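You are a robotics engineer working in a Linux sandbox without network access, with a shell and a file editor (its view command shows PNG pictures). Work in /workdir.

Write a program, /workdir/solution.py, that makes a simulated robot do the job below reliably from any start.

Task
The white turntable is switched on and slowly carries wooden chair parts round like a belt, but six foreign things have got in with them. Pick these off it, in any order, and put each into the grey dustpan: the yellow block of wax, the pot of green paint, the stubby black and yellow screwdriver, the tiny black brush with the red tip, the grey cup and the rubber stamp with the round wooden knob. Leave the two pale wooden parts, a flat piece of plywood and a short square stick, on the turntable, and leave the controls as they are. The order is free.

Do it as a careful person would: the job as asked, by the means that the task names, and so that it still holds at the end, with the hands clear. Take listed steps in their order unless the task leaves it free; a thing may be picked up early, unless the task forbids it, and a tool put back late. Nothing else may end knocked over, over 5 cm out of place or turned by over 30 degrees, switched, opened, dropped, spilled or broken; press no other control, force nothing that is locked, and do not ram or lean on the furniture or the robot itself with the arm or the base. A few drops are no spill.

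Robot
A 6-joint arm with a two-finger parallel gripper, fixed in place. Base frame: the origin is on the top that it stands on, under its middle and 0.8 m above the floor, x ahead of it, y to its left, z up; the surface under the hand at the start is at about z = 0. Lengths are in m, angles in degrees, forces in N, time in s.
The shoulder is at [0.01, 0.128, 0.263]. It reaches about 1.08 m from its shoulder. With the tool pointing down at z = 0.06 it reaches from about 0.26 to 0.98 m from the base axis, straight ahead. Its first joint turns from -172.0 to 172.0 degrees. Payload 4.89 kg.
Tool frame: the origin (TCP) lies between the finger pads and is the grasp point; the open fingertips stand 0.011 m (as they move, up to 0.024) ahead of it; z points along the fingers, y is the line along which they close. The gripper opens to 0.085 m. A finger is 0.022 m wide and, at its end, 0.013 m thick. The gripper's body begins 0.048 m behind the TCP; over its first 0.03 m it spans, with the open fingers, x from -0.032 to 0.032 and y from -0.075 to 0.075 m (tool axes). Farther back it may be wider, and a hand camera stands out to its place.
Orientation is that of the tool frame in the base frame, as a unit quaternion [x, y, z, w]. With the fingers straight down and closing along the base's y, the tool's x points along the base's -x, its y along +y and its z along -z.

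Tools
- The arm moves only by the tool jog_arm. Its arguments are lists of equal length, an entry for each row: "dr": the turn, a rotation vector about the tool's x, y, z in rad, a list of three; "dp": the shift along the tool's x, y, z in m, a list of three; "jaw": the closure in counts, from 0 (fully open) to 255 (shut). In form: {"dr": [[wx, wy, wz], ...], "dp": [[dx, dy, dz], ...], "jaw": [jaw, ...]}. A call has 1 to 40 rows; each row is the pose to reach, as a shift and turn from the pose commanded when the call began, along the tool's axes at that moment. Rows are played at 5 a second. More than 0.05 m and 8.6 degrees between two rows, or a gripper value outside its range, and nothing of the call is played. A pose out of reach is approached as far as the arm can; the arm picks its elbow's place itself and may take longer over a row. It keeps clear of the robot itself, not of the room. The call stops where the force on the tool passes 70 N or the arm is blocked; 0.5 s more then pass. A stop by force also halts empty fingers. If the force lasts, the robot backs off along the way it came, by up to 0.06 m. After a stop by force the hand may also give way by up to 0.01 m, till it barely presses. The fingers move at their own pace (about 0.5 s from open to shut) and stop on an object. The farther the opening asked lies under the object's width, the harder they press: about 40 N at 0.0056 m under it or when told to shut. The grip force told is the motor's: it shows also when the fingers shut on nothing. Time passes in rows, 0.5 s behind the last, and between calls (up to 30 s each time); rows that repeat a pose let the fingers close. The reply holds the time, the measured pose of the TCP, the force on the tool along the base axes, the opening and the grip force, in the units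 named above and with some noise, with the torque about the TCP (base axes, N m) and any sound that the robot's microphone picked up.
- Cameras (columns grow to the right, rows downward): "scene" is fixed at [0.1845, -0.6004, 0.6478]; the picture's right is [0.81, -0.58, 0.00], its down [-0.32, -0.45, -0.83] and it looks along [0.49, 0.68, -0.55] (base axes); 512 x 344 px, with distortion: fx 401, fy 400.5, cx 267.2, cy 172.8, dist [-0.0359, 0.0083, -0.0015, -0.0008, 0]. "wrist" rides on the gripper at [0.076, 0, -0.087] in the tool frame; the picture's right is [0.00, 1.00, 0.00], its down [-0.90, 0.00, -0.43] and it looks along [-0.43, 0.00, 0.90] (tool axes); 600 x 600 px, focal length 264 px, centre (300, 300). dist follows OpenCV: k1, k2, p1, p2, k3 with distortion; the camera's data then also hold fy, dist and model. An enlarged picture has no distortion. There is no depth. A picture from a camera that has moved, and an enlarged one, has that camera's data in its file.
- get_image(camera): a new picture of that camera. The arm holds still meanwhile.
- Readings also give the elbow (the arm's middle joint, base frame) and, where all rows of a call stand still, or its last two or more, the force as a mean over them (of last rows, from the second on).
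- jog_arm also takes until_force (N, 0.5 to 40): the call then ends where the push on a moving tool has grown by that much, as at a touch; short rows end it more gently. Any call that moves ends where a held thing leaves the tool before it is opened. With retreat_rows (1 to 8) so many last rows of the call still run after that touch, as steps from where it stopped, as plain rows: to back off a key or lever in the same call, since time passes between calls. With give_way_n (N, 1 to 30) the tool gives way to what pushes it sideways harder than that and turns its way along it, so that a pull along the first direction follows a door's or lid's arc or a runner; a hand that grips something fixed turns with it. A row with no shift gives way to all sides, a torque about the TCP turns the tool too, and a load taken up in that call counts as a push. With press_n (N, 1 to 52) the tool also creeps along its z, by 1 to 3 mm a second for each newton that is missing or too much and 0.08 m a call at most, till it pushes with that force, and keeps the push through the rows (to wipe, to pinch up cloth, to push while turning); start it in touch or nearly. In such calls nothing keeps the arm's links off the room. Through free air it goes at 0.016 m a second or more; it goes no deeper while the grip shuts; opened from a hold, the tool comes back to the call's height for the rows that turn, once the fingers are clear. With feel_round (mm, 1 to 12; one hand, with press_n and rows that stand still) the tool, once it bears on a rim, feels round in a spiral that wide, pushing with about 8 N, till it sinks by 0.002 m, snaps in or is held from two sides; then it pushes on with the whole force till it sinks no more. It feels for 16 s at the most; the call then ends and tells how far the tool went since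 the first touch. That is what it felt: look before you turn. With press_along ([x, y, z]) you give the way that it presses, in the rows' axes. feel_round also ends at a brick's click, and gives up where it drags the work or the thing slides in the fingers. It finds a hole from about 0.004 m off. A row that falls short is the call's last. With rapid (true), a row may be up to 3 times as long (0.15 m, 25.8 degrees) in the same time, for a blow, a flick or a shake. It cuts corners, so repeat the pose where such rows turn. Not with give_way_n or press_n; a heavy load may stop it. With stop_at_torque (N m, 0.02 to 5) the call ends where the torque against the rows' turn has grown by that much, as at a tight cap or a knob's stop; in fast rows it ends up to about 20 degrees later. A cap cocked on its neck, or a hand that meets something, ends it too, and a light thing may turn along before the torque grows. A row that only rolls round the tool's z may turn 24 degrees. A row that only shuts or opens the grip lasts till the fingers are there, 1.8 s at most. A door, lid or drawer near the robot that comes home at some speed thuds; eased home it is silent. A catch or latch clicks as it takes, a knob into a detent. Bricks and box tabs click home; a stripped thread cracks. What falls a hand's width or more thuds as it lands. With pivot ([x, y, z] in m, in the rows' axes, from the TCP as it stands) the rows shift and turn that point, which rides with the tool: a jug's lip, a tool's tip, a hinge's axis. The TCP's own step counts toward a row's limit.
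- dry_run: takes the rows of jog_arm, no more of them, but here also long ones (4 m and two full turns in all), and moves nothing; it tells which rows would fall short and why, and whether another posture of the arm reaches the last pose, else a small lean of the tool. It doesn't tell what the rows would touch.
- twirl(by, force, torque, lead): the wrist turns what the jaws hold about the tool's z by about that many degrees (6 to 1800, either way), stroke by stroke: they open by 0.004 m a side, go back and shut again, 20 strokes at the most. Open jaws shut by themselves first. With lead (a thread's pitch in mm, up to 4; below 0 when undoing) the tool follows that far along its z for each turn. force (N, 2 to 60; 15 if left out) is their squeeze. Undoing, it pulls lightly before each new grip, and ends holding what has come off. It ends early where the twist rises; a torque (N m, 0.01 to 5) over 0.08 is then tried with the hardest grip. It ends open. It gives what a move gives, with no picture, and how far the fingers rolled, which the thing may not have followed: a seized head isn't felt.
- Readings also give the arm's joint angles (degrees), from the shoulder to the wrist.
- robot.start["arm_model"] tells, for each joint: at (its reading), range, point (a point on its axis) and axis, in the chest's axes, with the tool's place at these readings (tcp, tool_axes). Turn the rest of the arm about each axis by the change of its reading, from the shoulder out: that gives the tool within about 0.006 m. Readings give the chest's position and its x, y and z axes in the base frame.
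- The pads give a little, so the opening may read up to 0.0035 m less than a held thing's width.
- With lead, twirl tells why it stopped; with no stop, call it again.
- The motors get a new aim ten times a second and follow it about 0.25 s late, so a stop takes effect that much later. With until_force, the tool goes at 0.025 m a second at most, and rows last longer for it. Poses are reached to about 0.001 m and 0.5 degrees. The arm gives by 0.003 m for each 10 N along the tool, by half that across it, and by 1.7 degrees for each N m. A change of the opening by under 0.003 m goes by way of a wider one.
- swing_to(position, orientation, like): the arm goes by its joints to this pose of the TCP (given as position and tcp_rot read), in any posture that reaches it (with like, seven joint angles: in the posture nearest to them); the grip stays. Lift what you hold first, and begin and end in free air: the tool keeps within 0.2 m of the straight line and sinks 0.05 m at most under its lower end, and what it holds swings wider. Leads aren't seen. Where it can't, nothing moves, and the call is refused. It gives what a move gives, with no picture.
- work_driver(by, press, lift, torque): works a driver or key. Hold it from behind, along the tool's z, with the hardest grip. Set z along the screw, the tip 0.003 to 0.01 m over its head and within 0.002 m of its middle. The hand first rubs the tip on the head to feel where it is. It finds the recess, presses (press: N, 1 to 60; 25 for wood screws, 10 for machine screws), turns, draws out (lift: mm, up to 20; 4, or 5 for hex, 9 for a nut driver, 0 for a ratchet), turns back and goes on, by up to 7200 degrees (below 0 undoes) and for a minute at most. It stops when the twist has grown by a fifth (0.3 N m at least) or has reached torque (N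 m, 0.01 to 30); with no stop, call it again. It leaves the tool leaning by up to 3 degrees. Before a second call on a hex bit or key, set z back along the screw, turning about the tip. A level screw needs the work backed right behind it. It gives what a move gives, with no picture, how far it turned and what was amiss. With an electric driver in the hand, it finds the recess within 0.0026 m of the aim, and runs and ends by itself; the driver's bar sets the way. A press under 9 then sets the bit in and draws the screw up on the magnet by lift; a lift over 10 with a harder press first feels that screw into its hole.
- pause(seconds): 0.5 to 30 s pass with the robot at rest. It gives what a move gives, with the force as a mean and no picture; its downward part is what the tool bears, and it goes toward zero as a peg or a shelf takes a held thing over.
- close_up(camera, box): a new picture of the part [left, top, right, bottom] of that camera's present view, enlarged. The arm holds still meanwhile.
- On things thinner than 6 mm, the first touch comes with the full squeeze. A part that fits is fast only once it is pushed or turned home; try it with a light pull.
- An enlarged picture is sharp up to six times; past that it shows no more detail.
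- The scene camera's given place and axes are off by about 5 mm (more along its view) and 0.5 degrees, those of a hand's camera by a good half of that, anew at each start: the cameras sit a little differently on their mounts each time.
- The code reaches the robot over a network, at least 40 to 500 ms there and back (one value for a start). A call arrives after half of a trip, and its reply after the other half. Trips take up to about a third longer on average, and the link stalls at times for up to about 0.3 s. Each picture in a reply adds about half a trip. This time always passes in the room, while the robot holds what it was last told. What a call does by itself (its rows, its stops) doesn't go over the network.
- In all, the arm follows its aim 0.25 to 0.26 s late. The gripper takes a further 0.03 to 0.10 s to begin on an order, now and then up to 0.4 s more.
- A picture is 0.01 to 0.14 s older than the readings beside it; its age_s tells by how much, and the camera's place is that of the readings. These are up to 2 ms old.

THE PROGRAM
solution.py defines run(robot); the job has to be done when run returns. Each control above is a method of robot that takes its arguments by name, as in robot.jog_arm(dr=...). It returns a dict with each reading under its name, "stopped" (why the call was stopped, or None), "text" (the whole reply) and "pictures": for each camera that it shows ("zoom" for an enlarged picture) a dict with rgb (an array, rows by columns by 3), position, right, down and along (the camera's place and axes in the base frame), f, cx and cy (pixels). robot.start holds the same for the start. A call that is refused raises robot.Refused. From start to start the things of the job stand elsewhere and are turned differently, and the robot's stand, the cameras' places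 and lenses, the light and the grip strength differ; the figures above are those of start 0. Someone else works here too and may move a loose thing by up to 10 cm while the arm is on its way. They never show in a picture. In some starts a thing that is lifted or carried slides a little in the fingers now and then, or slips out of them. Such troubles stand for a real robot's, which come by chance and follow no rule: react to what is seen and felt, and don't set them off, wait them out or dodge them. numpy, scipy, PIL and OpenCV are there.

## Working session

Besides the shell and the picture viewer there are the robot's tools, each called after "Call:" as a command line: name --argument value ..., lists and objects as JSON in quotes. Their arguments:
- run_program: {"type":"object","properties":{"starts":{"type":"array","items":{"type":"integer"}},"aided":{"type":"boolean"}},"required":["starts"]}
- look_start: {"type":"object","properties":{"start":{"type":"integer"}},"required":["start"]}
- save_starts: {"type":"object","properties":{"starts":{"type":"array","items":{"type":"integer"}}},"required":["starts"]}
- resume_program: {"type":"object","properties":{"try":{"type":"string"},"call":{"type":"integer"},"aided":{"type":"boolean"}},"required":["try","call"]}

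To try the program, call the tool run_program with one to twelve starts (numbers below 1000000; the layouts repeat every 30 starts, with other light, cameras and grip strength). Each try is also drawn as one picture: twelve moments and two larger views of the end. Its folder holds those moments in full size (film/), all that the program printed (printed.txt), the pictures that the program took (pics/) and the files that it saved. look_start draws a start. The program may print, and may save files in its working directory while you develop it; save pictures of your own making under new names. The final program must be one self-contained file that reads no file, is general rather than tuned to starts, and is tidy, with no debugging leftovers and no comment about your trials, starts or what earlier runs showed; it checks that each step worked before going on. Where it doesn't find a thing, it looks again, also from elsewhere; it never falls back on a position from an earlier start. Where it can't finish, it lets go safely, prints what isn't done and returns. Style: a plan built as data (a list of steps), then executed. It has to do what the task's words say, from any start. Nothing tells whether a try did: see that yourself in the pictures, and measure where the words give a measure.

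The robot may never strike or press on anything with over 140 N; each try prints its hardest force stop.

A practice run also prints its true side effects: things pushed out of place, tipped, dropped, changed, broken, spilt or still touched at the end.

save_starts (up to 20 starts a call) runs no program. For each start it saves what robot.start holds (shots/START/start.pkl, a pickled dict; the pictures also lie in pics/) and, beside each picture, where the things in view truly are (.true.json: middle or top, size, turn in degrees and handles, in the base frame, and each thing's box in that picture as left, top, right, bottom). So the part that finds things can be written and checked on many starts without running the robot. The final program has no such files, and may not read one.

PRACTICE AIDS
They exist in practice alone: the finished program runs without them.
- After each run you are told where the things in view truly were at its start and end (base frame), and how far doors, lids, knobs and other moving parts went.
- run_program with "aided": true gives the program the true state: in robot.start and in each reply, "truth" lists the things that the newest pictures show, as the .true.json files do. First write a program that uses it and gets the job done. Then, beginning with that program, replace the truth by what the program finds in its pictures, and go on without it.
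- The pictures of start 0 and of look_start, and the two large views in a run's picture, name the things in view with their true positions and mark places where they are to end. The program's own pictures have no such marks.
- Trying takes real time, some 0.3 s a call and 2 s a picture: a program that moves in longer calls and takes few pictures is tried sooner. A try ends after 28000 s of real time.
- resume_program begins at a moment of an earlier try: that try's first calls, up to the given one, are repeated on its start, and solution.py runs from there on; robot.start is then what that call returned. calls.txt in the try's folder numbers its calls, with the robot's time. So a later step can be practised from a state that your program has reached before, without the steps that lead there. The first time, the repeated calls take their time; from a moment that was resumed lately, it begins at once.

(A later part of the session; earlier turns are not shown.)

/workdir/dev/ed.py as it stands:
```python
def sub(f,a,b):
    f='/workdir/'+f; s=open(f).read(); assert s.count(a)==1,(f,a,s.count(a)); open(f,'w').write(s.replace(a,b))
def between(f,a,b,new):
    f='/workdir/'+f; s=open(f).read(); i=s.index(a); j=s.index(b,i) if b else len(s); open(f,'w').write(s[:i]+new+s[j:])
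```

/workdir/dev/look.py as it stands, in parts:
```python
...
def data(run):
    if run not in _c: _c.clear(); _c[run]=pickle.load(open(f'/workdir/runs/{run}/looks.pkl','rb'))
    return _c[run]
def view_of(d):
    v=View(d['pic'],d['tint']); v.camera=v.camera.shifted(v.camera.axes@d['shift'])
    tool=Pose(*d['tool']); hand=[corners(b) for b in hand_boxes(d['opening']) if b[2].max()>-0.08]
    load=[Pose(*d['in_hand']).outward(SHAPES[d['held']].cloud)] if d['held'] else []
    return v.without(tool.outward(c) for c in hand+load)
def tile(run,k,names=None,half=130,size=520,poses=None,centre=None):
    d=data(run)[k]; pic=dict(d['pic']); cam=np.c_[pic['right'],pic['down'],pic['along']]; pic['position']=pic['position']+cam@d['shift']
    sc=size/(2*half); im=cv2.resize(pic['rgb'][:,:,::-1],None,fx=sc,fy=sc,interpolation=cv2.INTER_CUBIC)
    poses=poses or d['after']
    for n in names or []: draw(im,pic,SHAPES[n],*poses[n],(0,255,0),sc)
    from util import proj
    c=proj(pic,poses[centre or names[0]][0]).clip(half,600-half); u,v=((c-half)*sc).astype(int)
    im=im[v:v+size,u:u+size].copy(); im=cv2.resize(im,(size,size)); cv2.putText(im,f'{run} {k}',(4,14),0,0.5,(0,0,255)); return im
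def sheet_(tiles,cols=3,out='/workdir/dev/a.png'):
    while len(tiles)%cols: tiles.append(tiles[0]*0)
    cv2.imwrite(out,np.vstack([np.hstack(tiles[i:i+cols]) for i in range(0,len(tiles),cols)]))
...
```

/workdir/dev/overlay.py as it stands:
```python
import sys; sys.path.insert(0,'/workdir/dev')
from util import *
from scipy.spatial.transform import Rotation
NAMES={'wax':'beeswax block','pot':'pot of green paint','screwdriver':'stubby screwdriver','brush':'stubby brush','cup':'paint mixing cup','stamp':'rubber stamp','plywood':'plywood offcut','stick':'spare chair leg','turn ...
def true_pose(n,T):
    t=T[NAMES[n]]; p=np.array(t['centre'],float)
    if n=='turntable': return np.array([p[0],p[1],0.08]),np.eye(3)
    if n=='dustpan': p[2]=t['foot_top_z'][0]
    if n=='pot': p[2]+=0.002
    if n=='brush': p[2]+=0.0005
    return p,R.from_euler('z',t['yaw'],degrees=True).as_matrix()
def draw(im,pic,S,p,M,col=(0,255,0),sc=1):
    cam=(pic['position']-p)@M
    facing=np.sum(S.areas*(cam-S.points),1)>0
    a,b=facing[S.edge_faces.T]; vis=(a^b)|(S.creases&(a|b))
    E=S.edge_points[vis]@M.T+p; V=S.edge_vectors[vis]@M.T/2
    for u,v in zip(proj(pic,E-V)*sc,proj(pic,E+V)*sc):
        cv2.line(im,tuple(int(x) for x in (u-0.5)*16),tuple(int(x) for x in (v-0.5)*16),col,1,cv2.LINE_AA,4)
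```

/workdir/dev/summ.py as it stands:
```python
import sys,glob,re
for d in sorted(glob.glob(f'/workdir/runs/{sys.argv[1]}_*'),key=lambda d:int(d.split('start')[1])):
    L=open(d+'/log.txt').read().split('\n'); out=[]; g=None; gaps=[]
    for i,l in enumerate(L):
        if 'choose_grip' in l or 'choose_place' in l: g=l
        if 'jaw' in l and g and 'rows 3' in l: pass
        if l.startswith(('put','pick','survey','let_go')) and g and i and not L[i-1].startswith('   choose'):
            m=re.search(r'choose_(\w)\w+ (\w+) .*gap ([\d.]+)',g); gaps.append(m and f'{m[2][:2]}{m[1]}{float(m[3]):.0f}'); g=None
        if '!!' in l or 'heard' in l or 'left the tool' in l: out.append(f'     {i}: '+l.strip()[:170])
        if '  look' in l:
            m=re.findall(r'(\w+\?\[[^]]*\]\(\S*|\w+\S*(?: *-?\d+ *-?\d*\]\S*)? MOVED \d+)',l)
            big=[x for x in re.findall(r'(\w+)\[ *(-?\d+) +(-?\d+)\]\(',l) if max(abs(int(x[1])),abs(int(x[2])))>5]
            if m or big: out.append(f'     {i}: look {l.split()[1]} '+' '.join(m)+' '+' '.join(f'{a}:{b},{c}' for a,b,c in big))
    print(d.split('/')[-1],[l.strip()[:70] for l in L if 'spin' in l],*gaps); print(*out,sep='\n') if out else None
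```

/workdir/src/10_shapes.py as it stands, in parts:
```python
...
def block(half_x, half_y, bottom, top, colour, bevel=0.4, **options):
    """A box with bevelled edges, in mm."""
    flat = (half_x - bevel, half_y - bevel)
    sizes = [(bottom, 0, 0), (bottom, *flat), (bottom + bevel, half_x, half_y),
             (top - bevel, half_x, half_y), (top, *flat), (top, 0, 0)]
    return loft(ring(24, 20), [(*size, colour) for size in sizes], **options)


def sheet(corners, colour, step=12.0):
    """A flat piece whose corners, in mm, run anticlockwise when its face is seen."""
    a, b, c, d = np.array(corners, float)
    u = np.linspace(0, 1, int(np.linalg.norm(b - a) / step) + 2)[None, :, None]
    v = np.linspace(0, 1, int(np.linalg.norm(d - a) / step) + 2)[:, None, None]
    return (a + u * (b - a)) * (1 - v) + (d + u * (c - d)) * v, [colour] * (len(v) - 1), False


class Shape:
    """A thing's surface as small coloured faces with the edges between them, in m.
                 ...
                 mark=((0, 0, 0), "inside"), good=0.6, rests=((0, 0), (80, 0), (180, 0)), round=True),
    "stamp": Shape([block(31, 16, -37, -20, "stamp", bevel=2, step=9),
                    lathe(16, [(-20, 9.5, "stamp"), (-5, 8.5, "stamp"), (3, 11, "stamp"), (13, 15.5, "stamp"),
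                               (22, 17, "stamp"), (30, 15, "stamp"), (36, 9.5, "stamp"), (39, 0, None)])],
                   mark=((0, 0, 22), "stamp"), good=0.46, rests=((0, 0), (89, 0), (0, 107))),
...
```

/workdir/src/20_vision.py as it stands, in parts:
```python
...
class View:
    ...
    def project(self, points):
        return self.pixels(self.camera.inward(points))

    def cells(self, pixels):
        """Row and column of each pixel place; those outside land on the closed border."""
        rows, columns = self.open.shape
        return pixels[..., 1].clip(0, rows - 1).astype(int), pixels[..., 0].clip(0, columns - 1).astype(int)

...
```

Call:
run_program --starts '[90,91,92,93,94,95]' --aided true

```text
start 90: the program ran to its end; ended at 414 s after 146 calls; force stops 0; side effects: none; picture: runs/019_start90/film.png
truly, at the start (base frame, m): beeswax block middle [0.779, -0.089, 0.091], turned -152.0 degrees; dustpan middle [0.545, -0.069, 0.041], turned -60.0 degrees; pot of green paint middle [0.855, -0.137, 0.103], turned -152.0 degrees; stubby screwdriver middle [0.935, -0.095, 0.096], turned -152.0 degrees; stubby brush middle [0.938, -0.005, 0.082], turned -152.0 degrees; paint mixing cup middle [0.87, 0.029, 0.103], turned 20.0 degrees; rubber stamp middle [0.77, 0.005, 0.119], turned 94.0 degrees; teach arm upper link middle [0.498, 0.227, 0.127], turned to -0.0 degrees (shut 0.0, open 60.0); teach arm fore link middle [0.51, 0.203, 0.09], turned to 0.0 degrees (shut 0.0, open 100.0); teach arm swivel middle [0.498, 0.262, 0.085], turned to -0.0 degrees (shut 0.0, open -45.0); yellow signal wire middle [0.55, 0.255, 0.068]; grey signal wire middle [0.555, 0.254, 0.064]; green signal wire middle [0.548, 0.262, 0.063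]; teach arm hand middle [0.495, 0.21, 0.038], turned to 0.0 degrees (shut 0.0, open 110.0); sleeved lead middle [0.535, 0.28, 0.053]; red potentiometer lead middle [0.537, 0.267, 0.037]
truly, at the end (base frame, m): beeswax block middle [0.534, -0.169, 0.024], turned -62.0 degrees; dustpan middle [0.545, -0.069, 0.041], turned -60.0 degrees; pot of green paint middle [0.485, -0.112, 0.036], turned 167.0 degrees; stubby screwdriver middle [0.618, -0.154, 0.03], turned -152.0 degrees; stubby brush middle [0.579, -0.137, 0.016], turned -91.0 degrees; paint mixing cup middle [0.556, -0.078, 0.035], turned 4.0 degrees; rubber stamp middle [0.738, -0.175, 0.028], turned -63.0 degrees; lid of the green paint middle [0.485, -0.112, 0.057], turned 167.0 degrees; teach arm fore link middle [0.51, 0.203, 0.09], turned to 0.0 degrees (shut 0.0, open 100.0); teach arm upper link middle [0.498, 0.227, 0.127], turned to -0.0 degrees (shut 0.0, open 60.0); plywood offcut middle [0.848, -0.053, 0.085], turned -152.0 degrees; turntable plate middle [0.859, -0.047, 0.072], turned to -17.2 degrees (shut 0.0, open 90.0); spare chair leg middle [0.889, -0.051, 0.085], turned -152.0 degrees; teach arm hand middle [0.495, 0.21, 0.038], turned to 0.0 degrees (shut 0.0, open 110.0); teach arm swivel middle [0.498, 0.262, 0.085], turned to -0.0 degrees (shut 0.0, open -45.0)
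truly, parts that move: teach arm upper link turns from 0 (shut) to 60 (open) degrees: -0 at the start, -0 to -0 on the way, -0 at the end; teach arm fore link turns from 0 (shut) to 100 (open) degrees: 0 at the start, 0 to 0 on the way, 0 at the end; teach arm swivel turns from 0 (shut) to -45 (open) degrees: -0 at the start, -0 to -0 on the way, -0 at the end; teach arm hand turns from 0 (shut) to 110 (open) degrees: 0 at the start, 0 to 0 on the way, 0 at the end; turntable plate turns from 0 (shut) to 90 (open) degrees: -17.2 at the start, -17.3 to -17 on the way, -17.2 at the end; turntable knob turns from -135 (shut) to 135 (open) degrees: 25 at the start, 25 to 25 on the way, 25 at the end; yellow play button slides from 0 (shut) to 1 (open) mm: -0 at the start, -0 to -0 on the way, -0 at the end
put: test drop of stamp
put: test drop of screwdriver
put: test drop of brush
Not done: the stamp was not seen in the dustpan.

start 91: the program ran to its end; ended at 378 s after 142 calls; force stops 0; side effects: green paint/cap was dropped, not set down; picture: runs/019_start91/film.png
truly, at the start (base frame, m): beeswax block middle [0.777, -0.099, 0.091], turned -170.0 degrees; dustpan middle [0.475, -0.1, 0.041], turned 4.0 degrees; pot of green paint middle [0.855, -0.137, 0.103], turned -152.0 degrees; stubby screwdriver middle [0.935, -0.095, 0.096], turned -152.0 degrees; stubby brush middle [0.897, 0.005, 0.082], turned 36.0 degrees; paint mixing cup middle [0.862, 0.043, 0.103], turned -152.0 degrees; rubber stamp middle [0.766, -0.024, 0.119], turned 32.0 degrees; lid of the green paint middle [0.855, -0.137, 0.124], turned -152.0 degrees; plywood offcut middle [0.848, -0.053, 0.085], turned -152.0 degrees; turntable plate middle [0.859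, -0.047, 0.072], turned to -17.2 degrees (shut 0.0, open 90.0); spare chair leg middle [0.889, -0.051, 0.085], turned -152.0 degrees; teach arm fore link middle [0.51, 0.203, 0.09], turned to 0.0 degrees (shut 0.0, open 100.0); teach arm upper link middle [0.498, 0.227, 0.127], turned to -0.0 degrees (shut 0.0, open 60.0); red wrist wire middle [0.492, 0.201, 0.048]; teach arm hand middle [0.495, 0.21, 0.038], turned to 0.0 degrees (shut 0.0, open 110.0); yellow signal wire middle [0.55, 0.255, 0.068]
truly, at the end (base frame, m): beeswax block middle [0.555, -0.056, 0.024], turned -176.0 degrees; dustpan middle [0.477, -0.101, 0.041], turned 4.0 degrees; pot of green paint middle [0.495, -0.172, 0.036], turned 136.0 degrees; stubby screwdriver middle [0.582, -0.153, 0.03], turned -86.0 degrees; stubby brush middle [0.549, -0.103, 0.015], turned 19.0 degrees; paint mixing cup middle [0.479, -0.097, 0.035], turned 166.0 degrees; rubber stamp middle [0.485, -0.02, 0.052], turned 23.0 degrees; lid of the green paint middle [0.495, -0.172, 0.057], turned 136.0 degrees; teach arm upper link middle [0.498, 0.227, 0.127], turned to -0.0 degrees (shut 0.0, open 60.0); teach arm fore link middle [0.51, 0.203, 0.09], turned to 0.0 degrees (shut 0.0, open 100.0); red wrist wire middle [0.492, 0.201, 0.048]; teach arm hand middle [0.495, 0.21, 0.038], turned to 0.0 degrees (shut 0.0, open 110.0); plywood offcut middle [0.848, -0.053, 0.085], turned -152.0 degrees; teach arm swivel middle [0.498, 0.262, 0.085], turned to -0.0 degrees (shut 0.0, open -45.0); yellow signal wire middle [0.55, 0.255, 0.068]; grey signal wire middle [0.555, 0.254, 0.064]
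truly, parts that move: turntable plate turns from 0 (shut) to 90 (open) degrees: -17.2 at the start, -17.3 to -17 on the way, -17.2 at the end; teach arm fore link turns from 0 (shut) to 100 (open) degrees: 0 at the start, 0 to 0 on the way, 0 at the end; teach arm upper link turns from 0 (shut) to 60 (open) degrees: -0 at the start, -0 to -0 on the way, -0 at the end; teach arm hand turns from 0 (shut) to 110 (open) degrees: 0 at the start, 0 to 0 on the way, 0 at the end; teach arm swivel turns from 0 (shut) to -45 (open) degrees: -0 at the start, -0 to -0 on the way, -0 at the end; turntable knob turns from -135 (shut) to 135 (open) degrees: 25 at the start, 25 to 25 on the way, 25 at the end; yellow play button slides from 0 (shut) to 1 (open) mm: -0 at the start, -0 to -0 on the way, -0 at the end; power switch turns from 0 (shut) to 28 (open) degrees: 28 at the start, 28 to 28 on the way, 28 at the end
put: test drop of cup
put: test drop of pot
put: test drop of brush

start 92: the program ran to its end; ended at 422 s after 154 calls; force stops 0; side effects: none; picture: runs/019_start92/film.png
truly, at the start (base frame, m): beeswax block middle [0.736, -0.057, 0.091], turned -129.0 degrees; dustpan middle [0.386, -0.103, 0.041], turned 27.0 degrees; pot of green paint middle [0.82, -0.102, 0.103], turned -152.0 degrees; stubby screwdriver middle [0.899, -0.06, 0.096], turned -152.0 degrees; stubby brush middle [0.903, 0.03, 0.082], turned -152.0 degrees; paint mixing cup middle [0.866, 0.076, 0.103], turned -111.0 degrees; rubber stamp middle [0.756, 0.056, 0.119], turned -78.0 degrees; grey elbow wire middle [0.467, 0.247, 0.146]; red elbow wire middle [0.466, 0.251, 0.147]; green elbow wire middle [0.465, 0.252, 0.142]; teach arm upper link middle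 [0.463, 0.262, 0.127], turned to -0.0 degrees (shut 0.0, open 60.0); teach arm fore link middle [0.475, 0.238, 0.09], turned to 0.0 degrees (shut 0.0, open 100.0); yellow signal wire middle [0.514, 0.291, 0.068]; teach arm swivel middle [0.463, 0.297, 0.085], turned to -0.0 degrees (shut 0.0, open -45.0); grey signal wire middle [0.519, 0.289, 0.064]; red wrist wire middle [0.457, 0.236, 0.048]
truly, at the end (base frame, m): beeswax block middle [0.485, -0.108, 0.024], turned -155.0 degrees; dustpan middle [0.386, -0.102, 0.041], turned 26.0 degrees; pot of green paint middle [0.381, -0.028, 0.036], turned 79.0 degrees; stubby screwdriver middle [0.444, -0.021, 0.03], turned 142.0 degrees; stubby brush middle [0.444, 0.015, 0.016], turned -49.0 degrees; paint mixing cup middle [0.403, -0.105, 0.035], turned -133.0 degrees; rubber stamp middle [0.436, -0.177, 0.052], turned -153.0 degrees; lid of the green paint middle [0.381, -0.028, 0.057], turned 79.0 degrees; teach arm upper link middle [0.463, 0.262, 0.127], turned to -0.0 degrees (shut 0.0, open 60.0); teach arm fore link middle [0.475, 0.238, 0.09], turned to 0.0 degrees (shut 0.0, open 100.0); red wrist wire middle [0.457, 0.236, 0.048]; teach arm hand middle [0.46, 0.246, 0.038], turned to 0.0 degrees (shut 0.0, open 110.0); teach arm swivel middle [0.463, 0.297, 0.085], turned to -0.0 degrees (shut 0.0, open -45.0)
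truly, parts that move: teach arm upper link turns from 0 (shut) to 60 (open) degrees: -0 at the start, -0 to -0 on the way, -0 at the end; teach arm fore link turns from 0 (shut) to 100 (open) degrees: 0 at the start, 0 to 0 on the way, 0 at the end; teach arm swivel turns from 0 (shut) to -45 (open) degrees: -0 at the start, -0 to -0 on the way, -0 at the end; turntable plate turns from 0 (shut) to 90 (open) degrees: -17.2 at the start, -17.3 to -16.3 on the way, -17.3 at the end; teach arm hand turns from 0 (shut) to 110 (open) degrees: 0 at the start, 0 to 0 on the way, 0 at the end; turntable knob turns from -135 (shut) to 135 (open) degrees: 25 at the start, 25 to 25 on the way, 25 at the end; yellow play button slides from 0 (shut) to 1 (open) mm: -0 at the start, -0 to -0 on the way, -0 at the end; power switch turns from 0 (shut) to 28 (open) degrees: 28 at the start, 28 to 28 on the way, 28 at the end
put: test drop of pot
pick: the screwdriver slipped out of the fingers
put: test drop of wax
put: test drop of brush

start 93: the program ran to its end; ended at 309 s after 114 calls; force stops 0; side effects: none; picture: runs/019_start93/film.png
truly, at the start (base frame, m): beeswax block middle [0.775, -0.069, 0.091], turned -60.0 degrees; dustpan middle [0.538, -0.076, 0.041], turned 115.0 degrees; pot of green paint middle [0.855, -0.137, 0.103], turned -152.0 degrees; stubby screwdriver middle [0.935, -0.095, 0.096], turned -152.0 degrees; stubby brush middle [0.935, 0.013, 0.082], turned 16.0 degrees; paint mixing cup middle [0.862, 0.043, 0.103], turned -152.0 degrees; rubber stamp middle [0.772, 0.019, 0.119], turned -133.0 degrees; red elbow wire middle [0.501, 0.216, 0.147]; green elbow wire middle [0.5, 0.217, 0.142]; teach arm upper link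 middle [0.498, 0.227, 0.127], turned to -0.0 degrees (shut 0.0, open 60.0); teach arm fore link middle [0.51, 0.203, 0.09], turned to 0.0 degrees (shut 0.0, open 100.0); teach arm swivel middle [0.498, 0.262, 0.085], turned to -0.0 degrees (shut 0.0, open -45.0); teach arm hand middle [0.495, 0.21, 0.038], turned to 0.0 degrees (shut 0.0, open 110.0); yellow signal wire middle [0.55, 0.255, 0.068]; grey signal wire middle [0.555, 0.254, 0.064]; green signal wire middle [0.548, 0.262, 0.063]
truly, at the end (base frame, m): beeswax block middle [0.537, -0.072, 0.023], turned 40.0 degrees; dustpan middle [0.542, -0.077, 0.041], turned 115.0 degrees; pot of green paint middle [0.471, -0.103, 0.036], turned -170.0 degrees; stubby screwdriver middle [0.444, -0.009, 0.03], turned -156.0 degrees; stubby brush middle [0.476, -0.043, 0.015], turned -110.0 degrees; paint mixing cup middle [0.617, -0.049, 0.037], turned 131.0 degrees; rubber stamp middle [0.539, -0.014, 0.028], turned -64.0 degrees; lid of the green paint middle [0.471, -0.103, 0.057], turned -170.0 degrees; grey elbow wire middle [0.503, 0.212, 0.146]; red elbow wire middle [0.501, 0.216, 0.147]; green elbow wire middle [0.5, 0.217, 0.142]; teach arm upper link middle [0.498, 0.227, 0.127], turned to -0.0 degrees (shut 0.0, open 60.0); teach arm fore link middle [0.51, 0.203, 0.09], turned to 0.0 degrees (shut 0.0, open 100.0); red wrist wire middle [0.492, 0.201, 0.048]; teach arm hand middle [0.495, 0.21, 0.038], turned to 0.0 degrees (shut 0.0, open 110.0); teach arm swivel middle [0.498, 0.262, 0.085], turned to -0.0 degrees (shut 0.0, open -45.0)
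truly, parts that move: teach arm upper link turns from 0 (shut) to 60 (open) degrees: -0 at the start, -0 to -0 on the way, -0 at the end; teach arm fore link turns from 0 (shut) to 100 (open) degrees: 0 at the start, 0 to 0 on the way, 0 at the end; teach arm swivel turns from 0 (shut) to -45 (open) degrees: -0 at the start, -0 to -0 on the way, -0 at the end; teach arm hand turns from 0 (shut) to 110 (open) degrees: 0 at the start, 0 to 0 on the way, 0 at the end; turntable plate turns from 0 (shut) to 90 (open) degrees: -17.2 at the start, -17.3 to -16.7 on the way, -16.7 at the end; turntable knob turns from -135 (shut) to 135 (open) degrees: 25 at the start, 25 to 25 on the way, 25 at the end; yellow play button slides from 0 (shut) to 1 (open) mm: -0 at the start, -0 to -0 on the way, -0 at the end
put: test drop of stamp
put: test drop of cup
put: test drop of brush

start 94: the program ran to its end; ended at 378 s after 143 calls; force stops 0; side effects: none; picture: runs/019_start94/film.png
truly, at the start (base frame, m): beeswax block middle [0.814, -0.125, 0.091], turned -152.0 degrees; dustpan middle [0.589, -0.09, 0.041], turned 70.0 degrees; pot of green paint middle [0.891, -0.173, 0.103], turned -152.0 degrees; stubby screwdriver middle [0.97, -0.131, 0.096], turned -152.0 degrees; stubby brush middle [0.974, -0.041, 0.082], turned -152.0 degrees; paint mixing cup middle [0.897, 0.007, 0.103], turned -152.0 degrees; rubber stamp middle [0.806, -0.015, 0.119], turned -167.0 degrees
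truly, at the end (base frame, m): beeswax block middle [0.664, -0.008, 0.024], turned 160.0 degrees; dustpan middle [0.591, -0.09, 0.041], turned 70.0 degrees; pot of green paint middle [0.526, -0.052, 0.036], turned -154.0 degrees; stubby screwdriver middle [0.572, 0.019, 0.03], turned 161.0 degrees; stubby brush middle [0.566, -0.041, 0.015], turned 76.0 degrees; paint mixing cup middle [0.598, -0.08, 0.038], turned 175.0 degrees; rubber stamp middle [0.669, -0.09, 0.028], turned 161.0 degrees; lid of the green paint middle [0.526, -0.053, 0.057], turned -154.0 degrees; grey elbow wire middle [0.538, 0.176, 0.146]; red elbow wire middle [0.537, 0.18, 0.147]; green elbow wire middle [0.535, 0.182, 0.142]; teach arm upper link middle [0.533, 0.192, 0.127], turned to -0.0 degrees (shut 0.0, open 60.0); teach arm fore link middle [0.545, 0.168, 0.09], turned to 0.0 degrees (shut 0.0, open 100.0); red wrist wire middle [0.527, 0.165, 0.048]; teach arm swivel middle [0.534, 0.227, 0.085], turned to -0.0 degrees (shut 0.0, open -45.0); teach arm hand middle [0.53, 0.175, 0.038], turned to 0.0 degrees (shut 0.0, open 110.0)
truly, parts that move: turntable plate turns from 0 (shut) to 90 (open) degrees: -17.2 at the start, -17.3 to -17.1 on the way, -17.2 at the end; teach arm fore link turns from 0 (shut) to 100 (open) degrees: 0 at the start, 0 to 0 on the way, 0 at the end; teach arm upper link turns from 0 (shut) to 60 (open) degrees: -0 at the start, -0 to -0 on the way, -0 at the end; teach arm swivel turns from 0 (shut) to -45 (open) degrees: -0 at the start, -0 to -0 on the way, -0 at the end; teach arm hand turns from 0 (shut) to 110 (open) degrees: 0 at the start, 0 to 0 on the way, 0 at the end; turntable knob turns from -135 (shut) to 135 (open) degrees: 25 at the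 start, 25 to 25 on the way, 25 at the end; yellow play button slides from 0 (shut) to 1 (open) mm: -0 at the start, -0 to -0 on the way, -0 at the end; power switch turns from 0 (shut) to 28 (open) degrees: 28 at the start, 28 to 28 on the way, 28 at the end
put: test drop of stamp
put: test drop of cup
put: test drop of brush

start 95: the program ran to its end; ended at 452 s after 164 calls; force stops 0; side effects: none; picture: runs/019_start95/film.png
truly, at the start (base frame, m): beeswax block middle [0.814, -0.125, 0.091], turned -152.0 degrees; dustpan middle [0.582, -0.096, 0.041], turned -1.0 degrees; pot of green paint middle [0.891, -0.173, 0.103], turned -152.0 degrees; stubby screwdriver middle [0.97, -0.131, 0.096], turned -152.0 degrees; stubby brush middle [0.968, -0.006, 0.082], turned -59.0 degrees; paint mixing cup middle [0.897, 0.007, 0.103], turned -152.0 degrees; rubber stamp middle [0.794, -0.053, 0.119], turned -141.0 degrees; lid of the green paint middle [0.891, -0.173, 0.124], turned -152.0 degrees; plywood offcut middle [0.883, -0.088, 0.085], turned -152.0 degrees; teach arm fore link middle [0.545, 0.168, 0.09], turned to 0.0 degrees (shut 0.0, open 100.0); teach arm upper link middle [0.533, 0.192, 0.127], turned to -0.0 degrees (shut 0.0, open 60.0); turntable plate middle [0.894, -0.083, 0.072], turned to -17.2 degrees (shut 0.0, open 90.0); spare chair leg middle [0.924, -0.086, 0.085], turned -152.0 degrees; red wrist wire middle [0.527, 0.165, 0.048]; teach arm hand middle [0.53, 0.175, 0.038], turned to 0.0 degrees (shut 0.0, open 110.0)
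truly, at the end (base frame, m): beeswax block middle [0.67, -0.053, 0.024], turned 179.0 degrees; dustpan middle [0.584, -0.1, 0.041], turned -1.0 degrees; pot of green paint middle [0.589, -0.188, 0.036], turned 160.0 degrees; stubby screwdriver middle [0.676, -0.162, 0.03], turned -58.0 degrees; stubby brush middle [0.615, -0.159, 0.015], turned -61.0 degrees; paint mixing cup middle [0.598, -0.09, 0.035], turned -165.0 degrees; rubber stamp middle [0.727, -0.011, 0.028], turned -100.0 degrees; lid of the green paint middle [0.589, -0.188, 0.057], turned 160.0 degrees; grey elbow wire middle [0.538, 0.176, 0.146]; red elbow wire middle [0.537, 0.18, 0.147]; green elbow wire middle [0.535, 0.182, 0.142]; teach arm upper link middle [0.533, 0.192, 0.127], turned to -0.0 degrees (shut 0.0, open 60.0); teach arm fore link middle [0.545, 0.168, 0.09], turned to 0.0 degrees (shut 0.0, open 100.0); plywood offcut middle [0.883, -0.088, 0.085], turned -152.0 degrees; turntable plate middle [0.894, -0.083, 0.072], turned to -17.0 degrees (shut 0.0, open 90.0); red wrist wire middle [0.527, 0.165, 0.048]
truly, parts that move: teach arm fore link turns from 0 (shut) to 100 (open) degrees: 0 at the start, 0 to 0 on the way, 0 at the end; teach arm upper link turns from 0 (shut) to 60 (open) degrees: -0 at the start, -0 to -0 on the way, -0 at the end; turntable plate turns from 0 (shut) to 90 (open) degrees: -17.2 at the start, -17.3 to -17 on the way, -17 at the end; teach arm hand turns from 0 (shut) to 110 (open) degrees: 0 at the start, 0 to 0 on the way, 0 at the end; teach arm swivel turns from 0 (shut) to -45 (open) degrees: -0 at the start, -0 to -0 on the way, -0 at the end; turntable knob turns from -135 (shut) to 135 (open) degrees: 25 at the start, 25 to 25 on the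 way, 25 at the end; yellow play button slides from 0 (shut) to 1 (open) mm: -0 at the start, -0 to -0 on the way, -0 at the end; power switch turns from 0 (shut) to 28 (open) degrees: 28 at the start, 28 to 28 on the way, 28 at the end
put: test drop of stamp
put: test drop of pot
put: test drop of screwdriver
pick: there is no room to grip the stamp
pick: there is no room to grip the stamp
pick: there is no room to grip the stamp
pick: there is no room to grip the stamp
Not done: the stamp was not seen in the dustpan.
```

```bash
cd /workdir && python3 dev/summ.py 019 | cut -c1-210; grep -n "stamp" runs/019_start90/log.txt | sed 's/\(look [0-9]*\).* \(stamp[^ ]*\( *-\?[0-9]* *-\?[0-9]*\][^ ]*\)\?\).*/\1 \2/' | cut -c1-150 | head -60
```

```text
019_start90 ['spin 0.0 hub [ 0.857 -0.047  0.08 ] wall -44.0 -0.18 shift [-2.95  2.6'] stp9 cug9 cup9 pog9 pop9 scp9 wag9 wap9 brp9 brg7 brp8
     31: call 21 t 64.9 rows 3 jaw 88 [0.6632, -0.0258, 0.2274] 0.0555 0.1  heard: thud
     37: look 5 stamp?[-75 149](0.36) 
     39: look 6 stamp?[-75 149](0.42) 
     41: look 7 stamp?[-75 149](0.42) 
     43: look 8 stamp?[-75 149](0.44) 
     45: look 9 stamp?[-75 149](0.24) 
     47: look 10 stamp?[-75 149](0.31) 
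     56: look 11 stamp?[-75 149](0.13) 
     77: look 14 stamp?[-75 149](0.34) 
     86: look 15 stamp?[-75 149](0.36) 
     94: look 16 stamp?[-75 149](0.29) 
     112: look 18 stamp?[-75 149](0.36) screwdriver[ 1 -9](0.52) MOVED 14 screwdriver:1,-9
     114: look 19 stamp?[-75 149](0.42) 
     116: look 20 stamp?[-75 149](0.40) 
     118: look 21 stamp?[-75 149](0.44) 
     120: look 22 stamp?[-75 149](0.25) 
     122: look 23 stamp?[-75 149](0.31) 
     128: look 24 stamp?[-75 149](0.16) 
     137: look 25 stamp?[-75 149](0.40) 
     145: look 26 stamp?[-75 149](0.31) 
     164: look 28 stamp?[-75 149](0.34) 
     166: look 29 stamp?[-75 149](0.40) 
     168: look 30 stamp?[-75 149](0.43) 
     170: look 31 stamp?[-75 149](0.45) 
     172: look 32 stamp?[-75 149](0.34) screwdriver:-1,-6
     174: look 33 stamp?[-75 149](0.32) screwdriver:2,-6
     179: look 34 stamp?[-75 149](0.10) screwdriver:2,-6
     189: look 35 stamp?[-75 149](0.27) screwdriver:0,-6
     197: look 36 stamp?[-75 149](0.26) screwdriver:0,-6
     200: look 37 stamp?[-75 149](0.36) 
     202: look 38 stamp?[-75 149](0.42) 
     204: look 39 stamp?[-75 149](0.40) 
     206: look 40 stamp?[-75 149](0.44) 
     208: look 41 stamp?[-75 149](0.33) screwdriver:-2,-6
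     210: look 42 stamp?[-75 149](0.32) 
019_start91 ['spin 0.0 hub [ 0.859 -0.049  0.08 ] wall -45.0 -0.184 shift [-1.25  0.'] stg9 stp9 cup9 cug9 cup9 pop9 pog9 pop9 scg9 scp9 wag9 wap9 brp3 brg7 brp4
     6: look 0 dustpan?[0 0](0.83) 
     52: call 35 t 100.2 rows 3 jaw 10 [0.6107, -0.0491, 0.2052] 0.0822 0.1  heard: thud
     58: look 8 cup[-6  0](0.64) MOVED 12 cup:-6,0
     86: look 12 cup[-1 -1](0.90) MOVED 10 
     98: call 62 t 170.7 rows 3 jaw 34 [0.6751, -0.1532, 0.1857] 0.0741 0.0  heard: thud
     104: look 14 pot[ 1 -2](0.64) MOVED 57 
     106: look 15  pot:-3,-6
     114: look 16  pot:-1,-6
     192: look 26 brush[0 0](0.63) MOVED 30 
     199: look 28  stamp:-6,-2
019_start92 ['spin 0.0 hub [ 0.82  -0.012  0.08 ] wall -45.0 -0.184 shift [2.8  0.55'] stg9 stp9 cug9 cup9 pop9 pog8 pop9 scg9 scg9 scp9 wap9 wag9 wap9 brp6 brg7 brp6
     6: look 0 dustpan?[-1  0](0.84) 
     73: call 49 t 136.3 rows 3 jaw 34 [0.6744, -0.0819, 0.1847] 0.0741 0.1  heard: thud
     79: look 11 pot[-1 -1](0.82) MOVED 14 
     106: look 15 dustpan[  7 -12](0.61) MOVED 14 dustpan:7,-12
     116: !! pick Trouble('the screwdriver slipped out of the fingers')
     118: call 75 t 216.2 rows 3 jaw 186 [0.9157, -0.0494, 0.1574] 0.023 0.1 stopped in row 1: the held thing left the tool; the commanded pose is
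     121: look 17 screwdriver[ 3 -2](0.68) MOVED 13 
     123: look 18 dustpan[1 1](0.75) MOVED 14 
     159: call 101 t 284.5 rows 3 jaw 55 [0.5819, -0.0984, 0.146] 0.067 0.0  heard: thud
     165: look 23 wax[-2 -2](0.93) MOVED 8 
     210: look 29 brush[-2  0](0.68) MOVED 63 
019_start93 ['spin 0.0 hub [ 0.856 -0.048  0.08 ] wall -45.0 -0.188 shift [-4.35 -3.'] stp9 cup9 pog9 pop9 scg9 scp9 wag9 wap5 brp8 brg7 brp8
     6: look 0 dustpan?[-2 -2](0.83) 
     31: call 21 t 60.9 rows 3 jaw 88 [0.6393, -0.0202, 0.2286] 0.0556 0.0  heard: thud
     37: look 5 stamp?[102  -7](0.46) 
     39: look 6 stamp[0 0](0.73) MOVED 104 
     56: call 34 t 95.7 rows 3 jaw 10 [0.6438, -0.0332, 0.2013] 0.0819 0.1  heard: thud
     62: look 8 cup?[28 18](0.71) 
     64: look 9 cup[-2 -1](0.74) MOVED 35 
     152: look 20 brush[1 2](0.65) MOVED 115 
     182: look 26  dustpan:-6,-1
019_start94 ['spin 0.0 hub [ 0.893 -0.081  0.08 ] wall -45.0 -0.178 shift [5.75 1.55'] stp9 stg9 stp9 cup9 cug9 cup9 pog9 pop9 scg9 scp9 wag9 wap4 brp3 brg8 brp4
     37: look 5 stamp[0 0](0.77) MOVED 141 
     79: call 49 t 133.0 rows 3 jaw 10 [0.7179, -0.0411, 0.2022] 0.0819 0.0  heard: thud
     85: look 11 cup[1 2](0.77) MOVED 105 
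     195: look 26 brush[0 3](0.71) MOVED 62 
019_start95 ['spin 0.0 hub [ 0.892 -0.082  0.08 ] wall -46.0 -0.184 shift [-1.7   0.'] stp9 cug9 cup9 pop9 scp9 scg9 scp9 wag9 wap9 brg7 brp9 pog9 pop6 None None None None
     23: look 4  plywood:7,0
     31: call 21 t 61.3 rows 3 jaw 88 [0.7537, -0.0438, 0.2271] 0.0559 0.0  heard: thud
     37: look 5 stamp[1 0](0.75) MOVED 78 
     83: look 11 pot?[-30 181](0.31) 
     85: look 12 pot?[-30 181](0.14) 
     87: look 13 pot?[-30 181](0.30) 
     89: look 14 pot?[-30 181](0.37) 
     91: look 15 pot?[-30 181](0.39) 
     93: look 16 pot?[-30 181](0.43) 
     108: call 69 t 184.7 rows 3 jaw 87 [0.7389, -0.1343, 0.1877] 0.0558 0.1  heard: thud
     114: look 18 pot?[-30 181](0.32) screwdriver[ 0 -4](0.78) MOVED 24 
     116: look 19 pot?[-30 181](0.13) 
     118: look 20 pot?[-30 181](0.29) 
     120: look 21 pot?[-30 181](0.40) 
     122: look 22 pot?[-30 181](0.40) 
     124: look 23 pot?[-30 181](0.41) screwdriver:2,-6
     131: look 24 pot[-19  18](0.56) MOVED 178 pot:-19,18
     141: look 25 stamp[-2 -1](0.70) MOVED 33 
     153: look 27 pot[-8 20](0.47) MOVED 10 pot:-8,20
     162: look 28  pot:-13,18
     170: look 29  pot:-13,18
     195: look 33 pot[-1  8](0.66) MOVED 15 pot:-1,8
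     221: look 37 pot[-1 -1](0.62) MOVED 8 screwdriver:-1,-6
     224: !! pick Trouble('there is no room to grip the stamp')
     235: !! pick Trouble('there is no room to grip the stamp')
     246: !! pick Trouble('there is no room to grip the stamp')
     257: !! pick Trouble('there is no room to grip the stamp')
7:  look 0 stamp[0 1](0.73)
8:  look 1 stamp[0 1](0.74)
12:  look 2 stamp[0 1](0.75)
14:  look 3 stamp[0 1]
15:   choose_grip stamp at [0.77  0.006 0.147] lean [-0.  0.  0.] twist 19 w 34 open 56 gap 9.0 cpu 0.1
21:pick stamp
22:   choose_grip stamp at [0.77  0.006 0.147] lean [-0.  0.  0.] twist 19 w 34 open 56 gap 9.0 cpu 0.1
24:  look 4 stamp[2 1](0.72)
25:   choose_grip stamp at [0.772 0.006 0.147] lean [-0.  0.  0.] twist 16 w 34 open 56 gap 9.0 cpu 0.2
30:   choose_place stamp at [ 0.625 -0.038  0.08 ] lean [-0.  0.  0.] twist 46 w 0 open 43 gap 9.0 cpu 0.1
33:DROPPED stamp [ 0.664 -0.026  0.227]
38:  look 5 stamp?[-75 149](0.36)
40:  look 6 stamp?[-75 149](0.42)
42:  look 7 stamp?[-75 149](0.42)
44:  look 8 stamp?[-75 149](0.44)
46:  look 9 stamp?[-75 149](0.24)
48:  look 10 stamp?[-75 149](0.31)
57:  look 11 stamp?[-75 149](0.13)
66:  look 12 stamp?[-75 149]
74:  look 13 stamp?[-75 149]
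78:  look 14 stamp?[-75 149](0.34)
87:  look 15 stamp?[-75 149](0.36)
95:  look 16 stamp?[-75 149](0.29)
99:  look 17 stamp?[-75 149]
113:  look 18 stamp?[-75 149](0.36)
115:  look 19 stamp?[-75 149](0.42)
117:  look 20 stamp?[-75 149](0.40)
119:  look 21 stamp?[-75 149](0.44)
121:  look 22 stamp?[-75 149](0.25)
123:  look 23 stamp?[-75 149](0.31)
129:  look 24 stamp?[-75 149](0.16)
138:  look 25 stamp?[-75 149](0.40)
146:  look 26 stamp?[-75 149](0.31)
150:  look 27 stamp?[-75 149]
165:  look 28 stamp?[-75 149](0.34)
167:  look 29 stamp?[-75 149](0.40)
169:  look 30 stamp?[-75 149](0.43)
171:  look 31 stamp?[-75 149](0.45)
173:  look 32 stamp?[-75 149](0.34)
175:  look 33 stamp?[-75 149](0.32)
180:  look 34 stamp?[-75 149](0.10)
190:  look 35 stamp?[-75 149](0.27)
198:  look 36 stamp?[-75 149](0.26)
201:  look 37 stamp?[-75 149](0.36)
203:  look 38 stamp?[-75 149](0.42)
205:  look 39 stamp?[-75 149](0.40)
207:  look 40 stamp?[-75 149](0.44)
209:  look 41 stamp?[-75 149](0.33)
211:  look 42 stamp?[-75 149](0.32)
```

View /workdir/runs/019_start90/film.png

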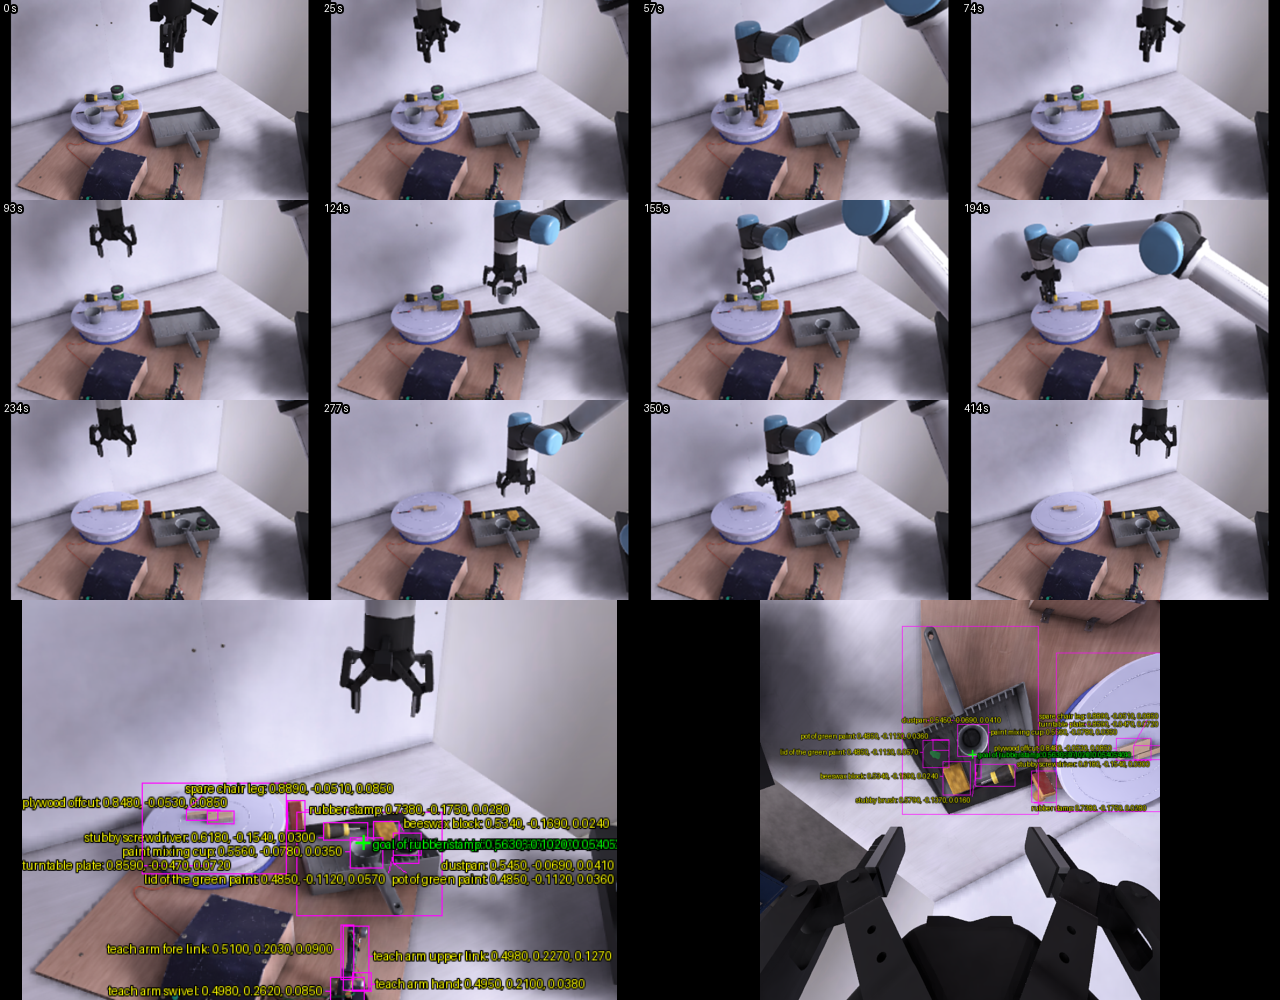

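View /workdir/runs/019_start95/film.png

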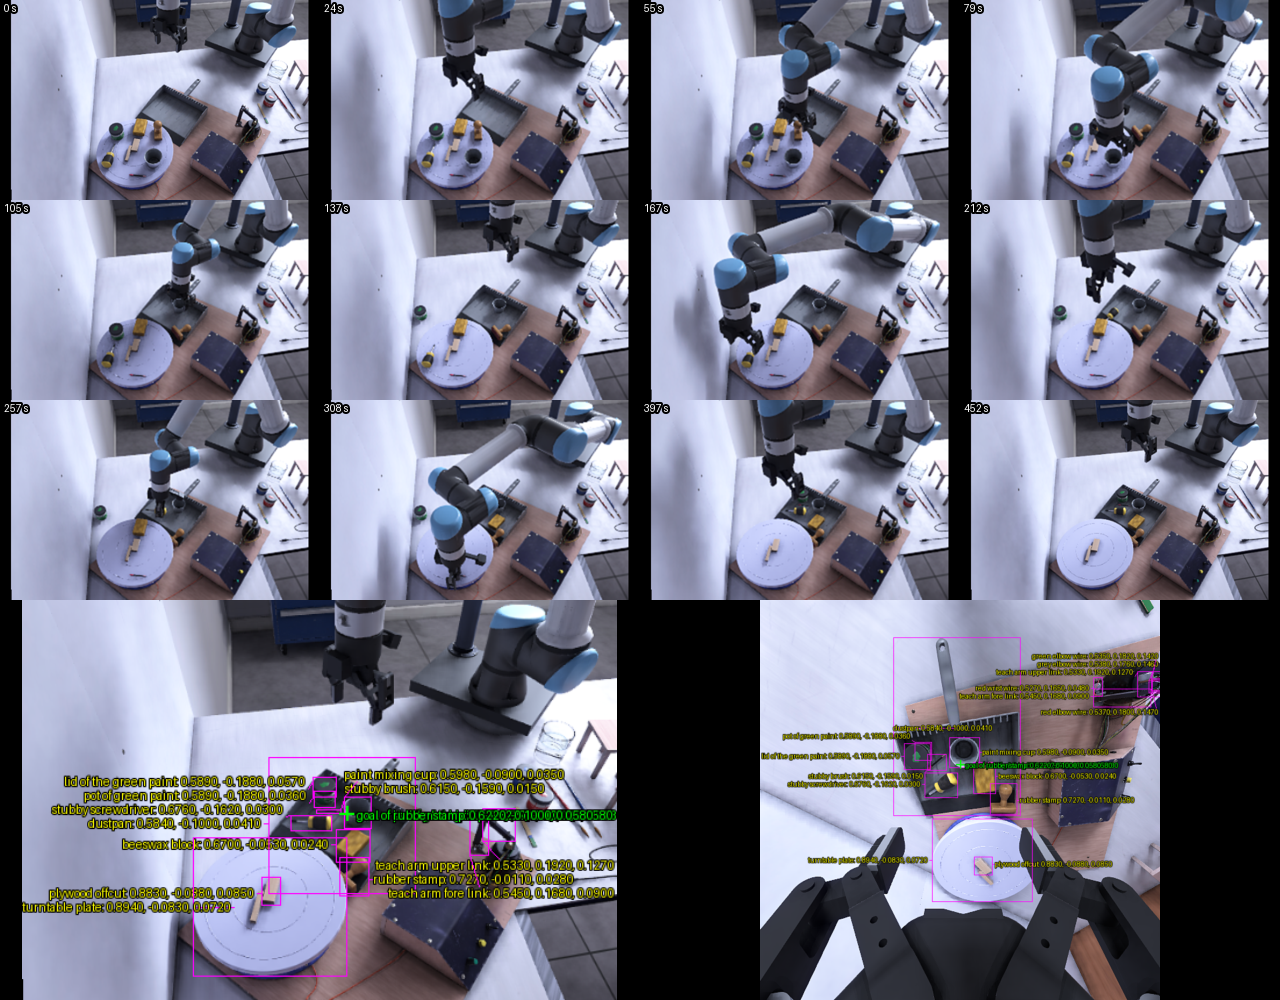

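```bash
cd /workdir/dev && grep -n "stamp" ../runs/019_start95/log.txt | grep -v look | cut -c1-150 | head -24; python3 - <<'E'
from look import *
t=[]
for k in (5,6,7,10):
    d=data('019_start90')[k]; T=d['truth']; 
    P={'stamp':(np.array([0.738,-0.175,0.028]),np.eye(3))}
    t.append(tile('019_start90',k,[],half=60,size=400,poses=P,centre='stamp'))
print(data('019_start90')[5]['truth']['rubber stamp'])
for k in (5,38):
    t.append(tile('019_start95',k,['stamp','dustpan'],half=110,size=400))
sheet_(t)
E
```

```text
15:   choose_grip stamp at [ 0.798 -0.052  0.147] lean [-0.  0.  0.] twist 18 w 34 open 56 gap 9.0 cpu 0.1
21:pick stamp
22:   choose_grip stamp at [ 0.798 -0.052  0.147] lean [-0.  0.  0.] twist 18 w 34 open 56 gap 9.0 cpu 0.1
25:   choose_grip stamp at [ 0.795 -0.053  0.147] lean [-0.  0.  0.] twist 16 w 34 open 56 gap 9.0 cpu 0.1
30:   choose_place stamp at [ 0.597 -0.007  0.08 ] lean [-0.  0.  0.] twist -16 w 0 open 43 gap 9.0 cpu 0.1
33:DROPPED stamp [ 0.754 -0.044  0.228]
199:   choose_grip stamp None cpu 2.8
201:   choose_grip stamp None cpu 3.0
223:pick stamp
224:   choose_grip stamp None cpu 3.3
225:  !! pick Trouble('there is no room to grip the stamp')
233:   choose_grip stamp None cpu 3.7
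234:pick stamp
235:   choose_grip stamp None cpu 3.7
236:  !! pick Trouble('there is no room to grip the stamp')
244:   choose_grip stamp None cpu 3.3
245:pick stamp
246:   choose_grip stamp None cpu 3.4
247:  !! pick Trouble('there is no room to grip the stamp')
255:   choose_grip stamp None cpu 3.0
256:pick stamp
257:   choose_grip stamp None cpu 2.6
258:  !! pick Trouble('there is no room to grip the stamp')
{'name': 'rubber stamp', 'centre': [0.738, -0.175, 0.028], 'size': [0.062, 0.032, 0.078], 'yaw': -63.0, 'tilt': 124, 'foot_top_z': [-0.019, 0.076], 'handles': [[0.746, -0.192, 0.016]]}
```

View /workdir/dev/a.png

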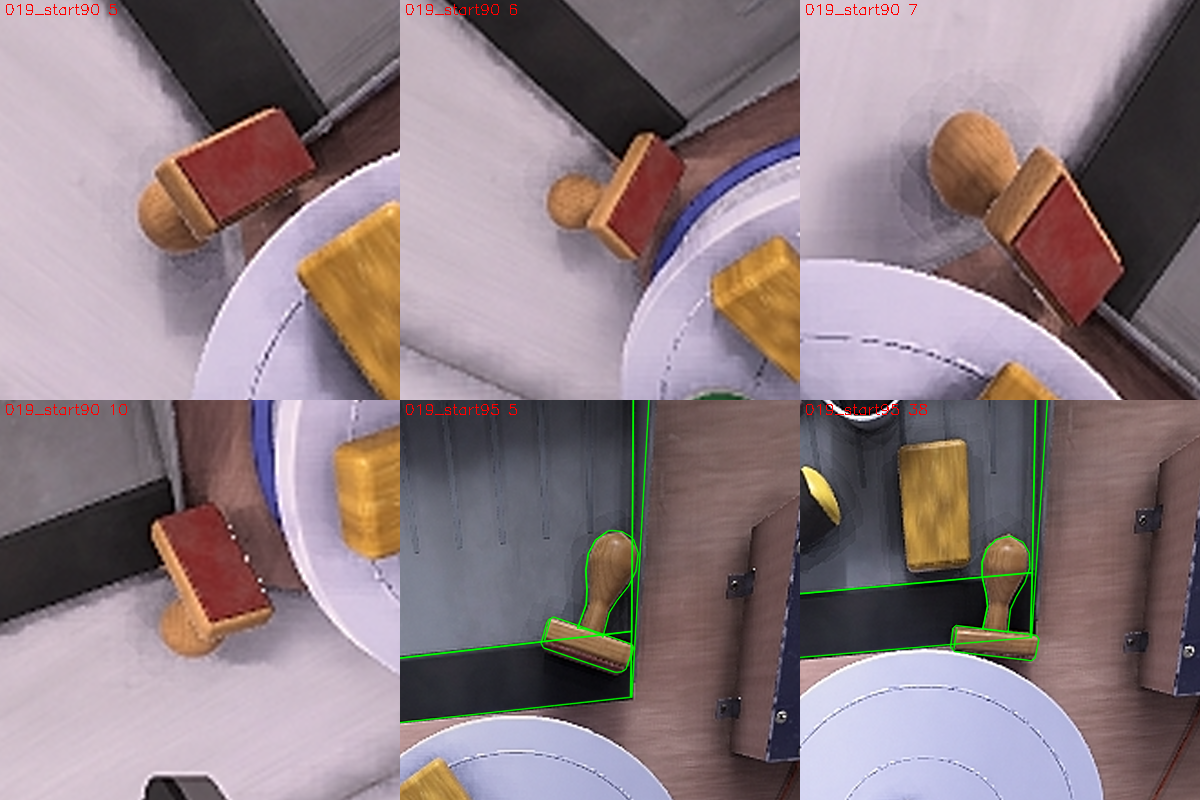

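```bash
cd /workdir/dev && python3 - <<'E'
from look import *
for run,k in (('019_start90',5),('019_start90',7),('019_start90',10)):
    d=data(run)[k]; v=view_of(d)
    print(v.tinted[v.cells(v.project(np.array([[0.7245,-0.148,0.047],[0.722,-0.143,0.04],[0.727,-0.153,0.055]])))])
E
python3 - <<'E'
from ed import *
sub('src/10_shapes.py','''    "stamp": Shape([block(31, 16, -37, -20, "stamp", bevel=2, step=9),
''','''    "stamp": Shape([block(31, 16, -37, -20, "stamp", bevel=2, step=9),
                    sheet([(-28, 14, -38), (28, 14, -38), (28, -14, -38), (-28, -14, -38)], "red", step=6),
''')
E
```

```text
[[ 0.84 -0.18 -0.72]
 [ 0.74 -0.2  -0.64]
 [ 0.79 -0.15 -0.65]]
[[ 0.78 -0.18 -0.65]
 [ 0.74 -0.21 -0.64]
 [ 0.8  -0.18 -0.68]]
[[ 0.86 -0.16 -0.73]
 [ 0.75 -0.2  -0.69]
 [ 0.9  -0.16 -0.77]]
```

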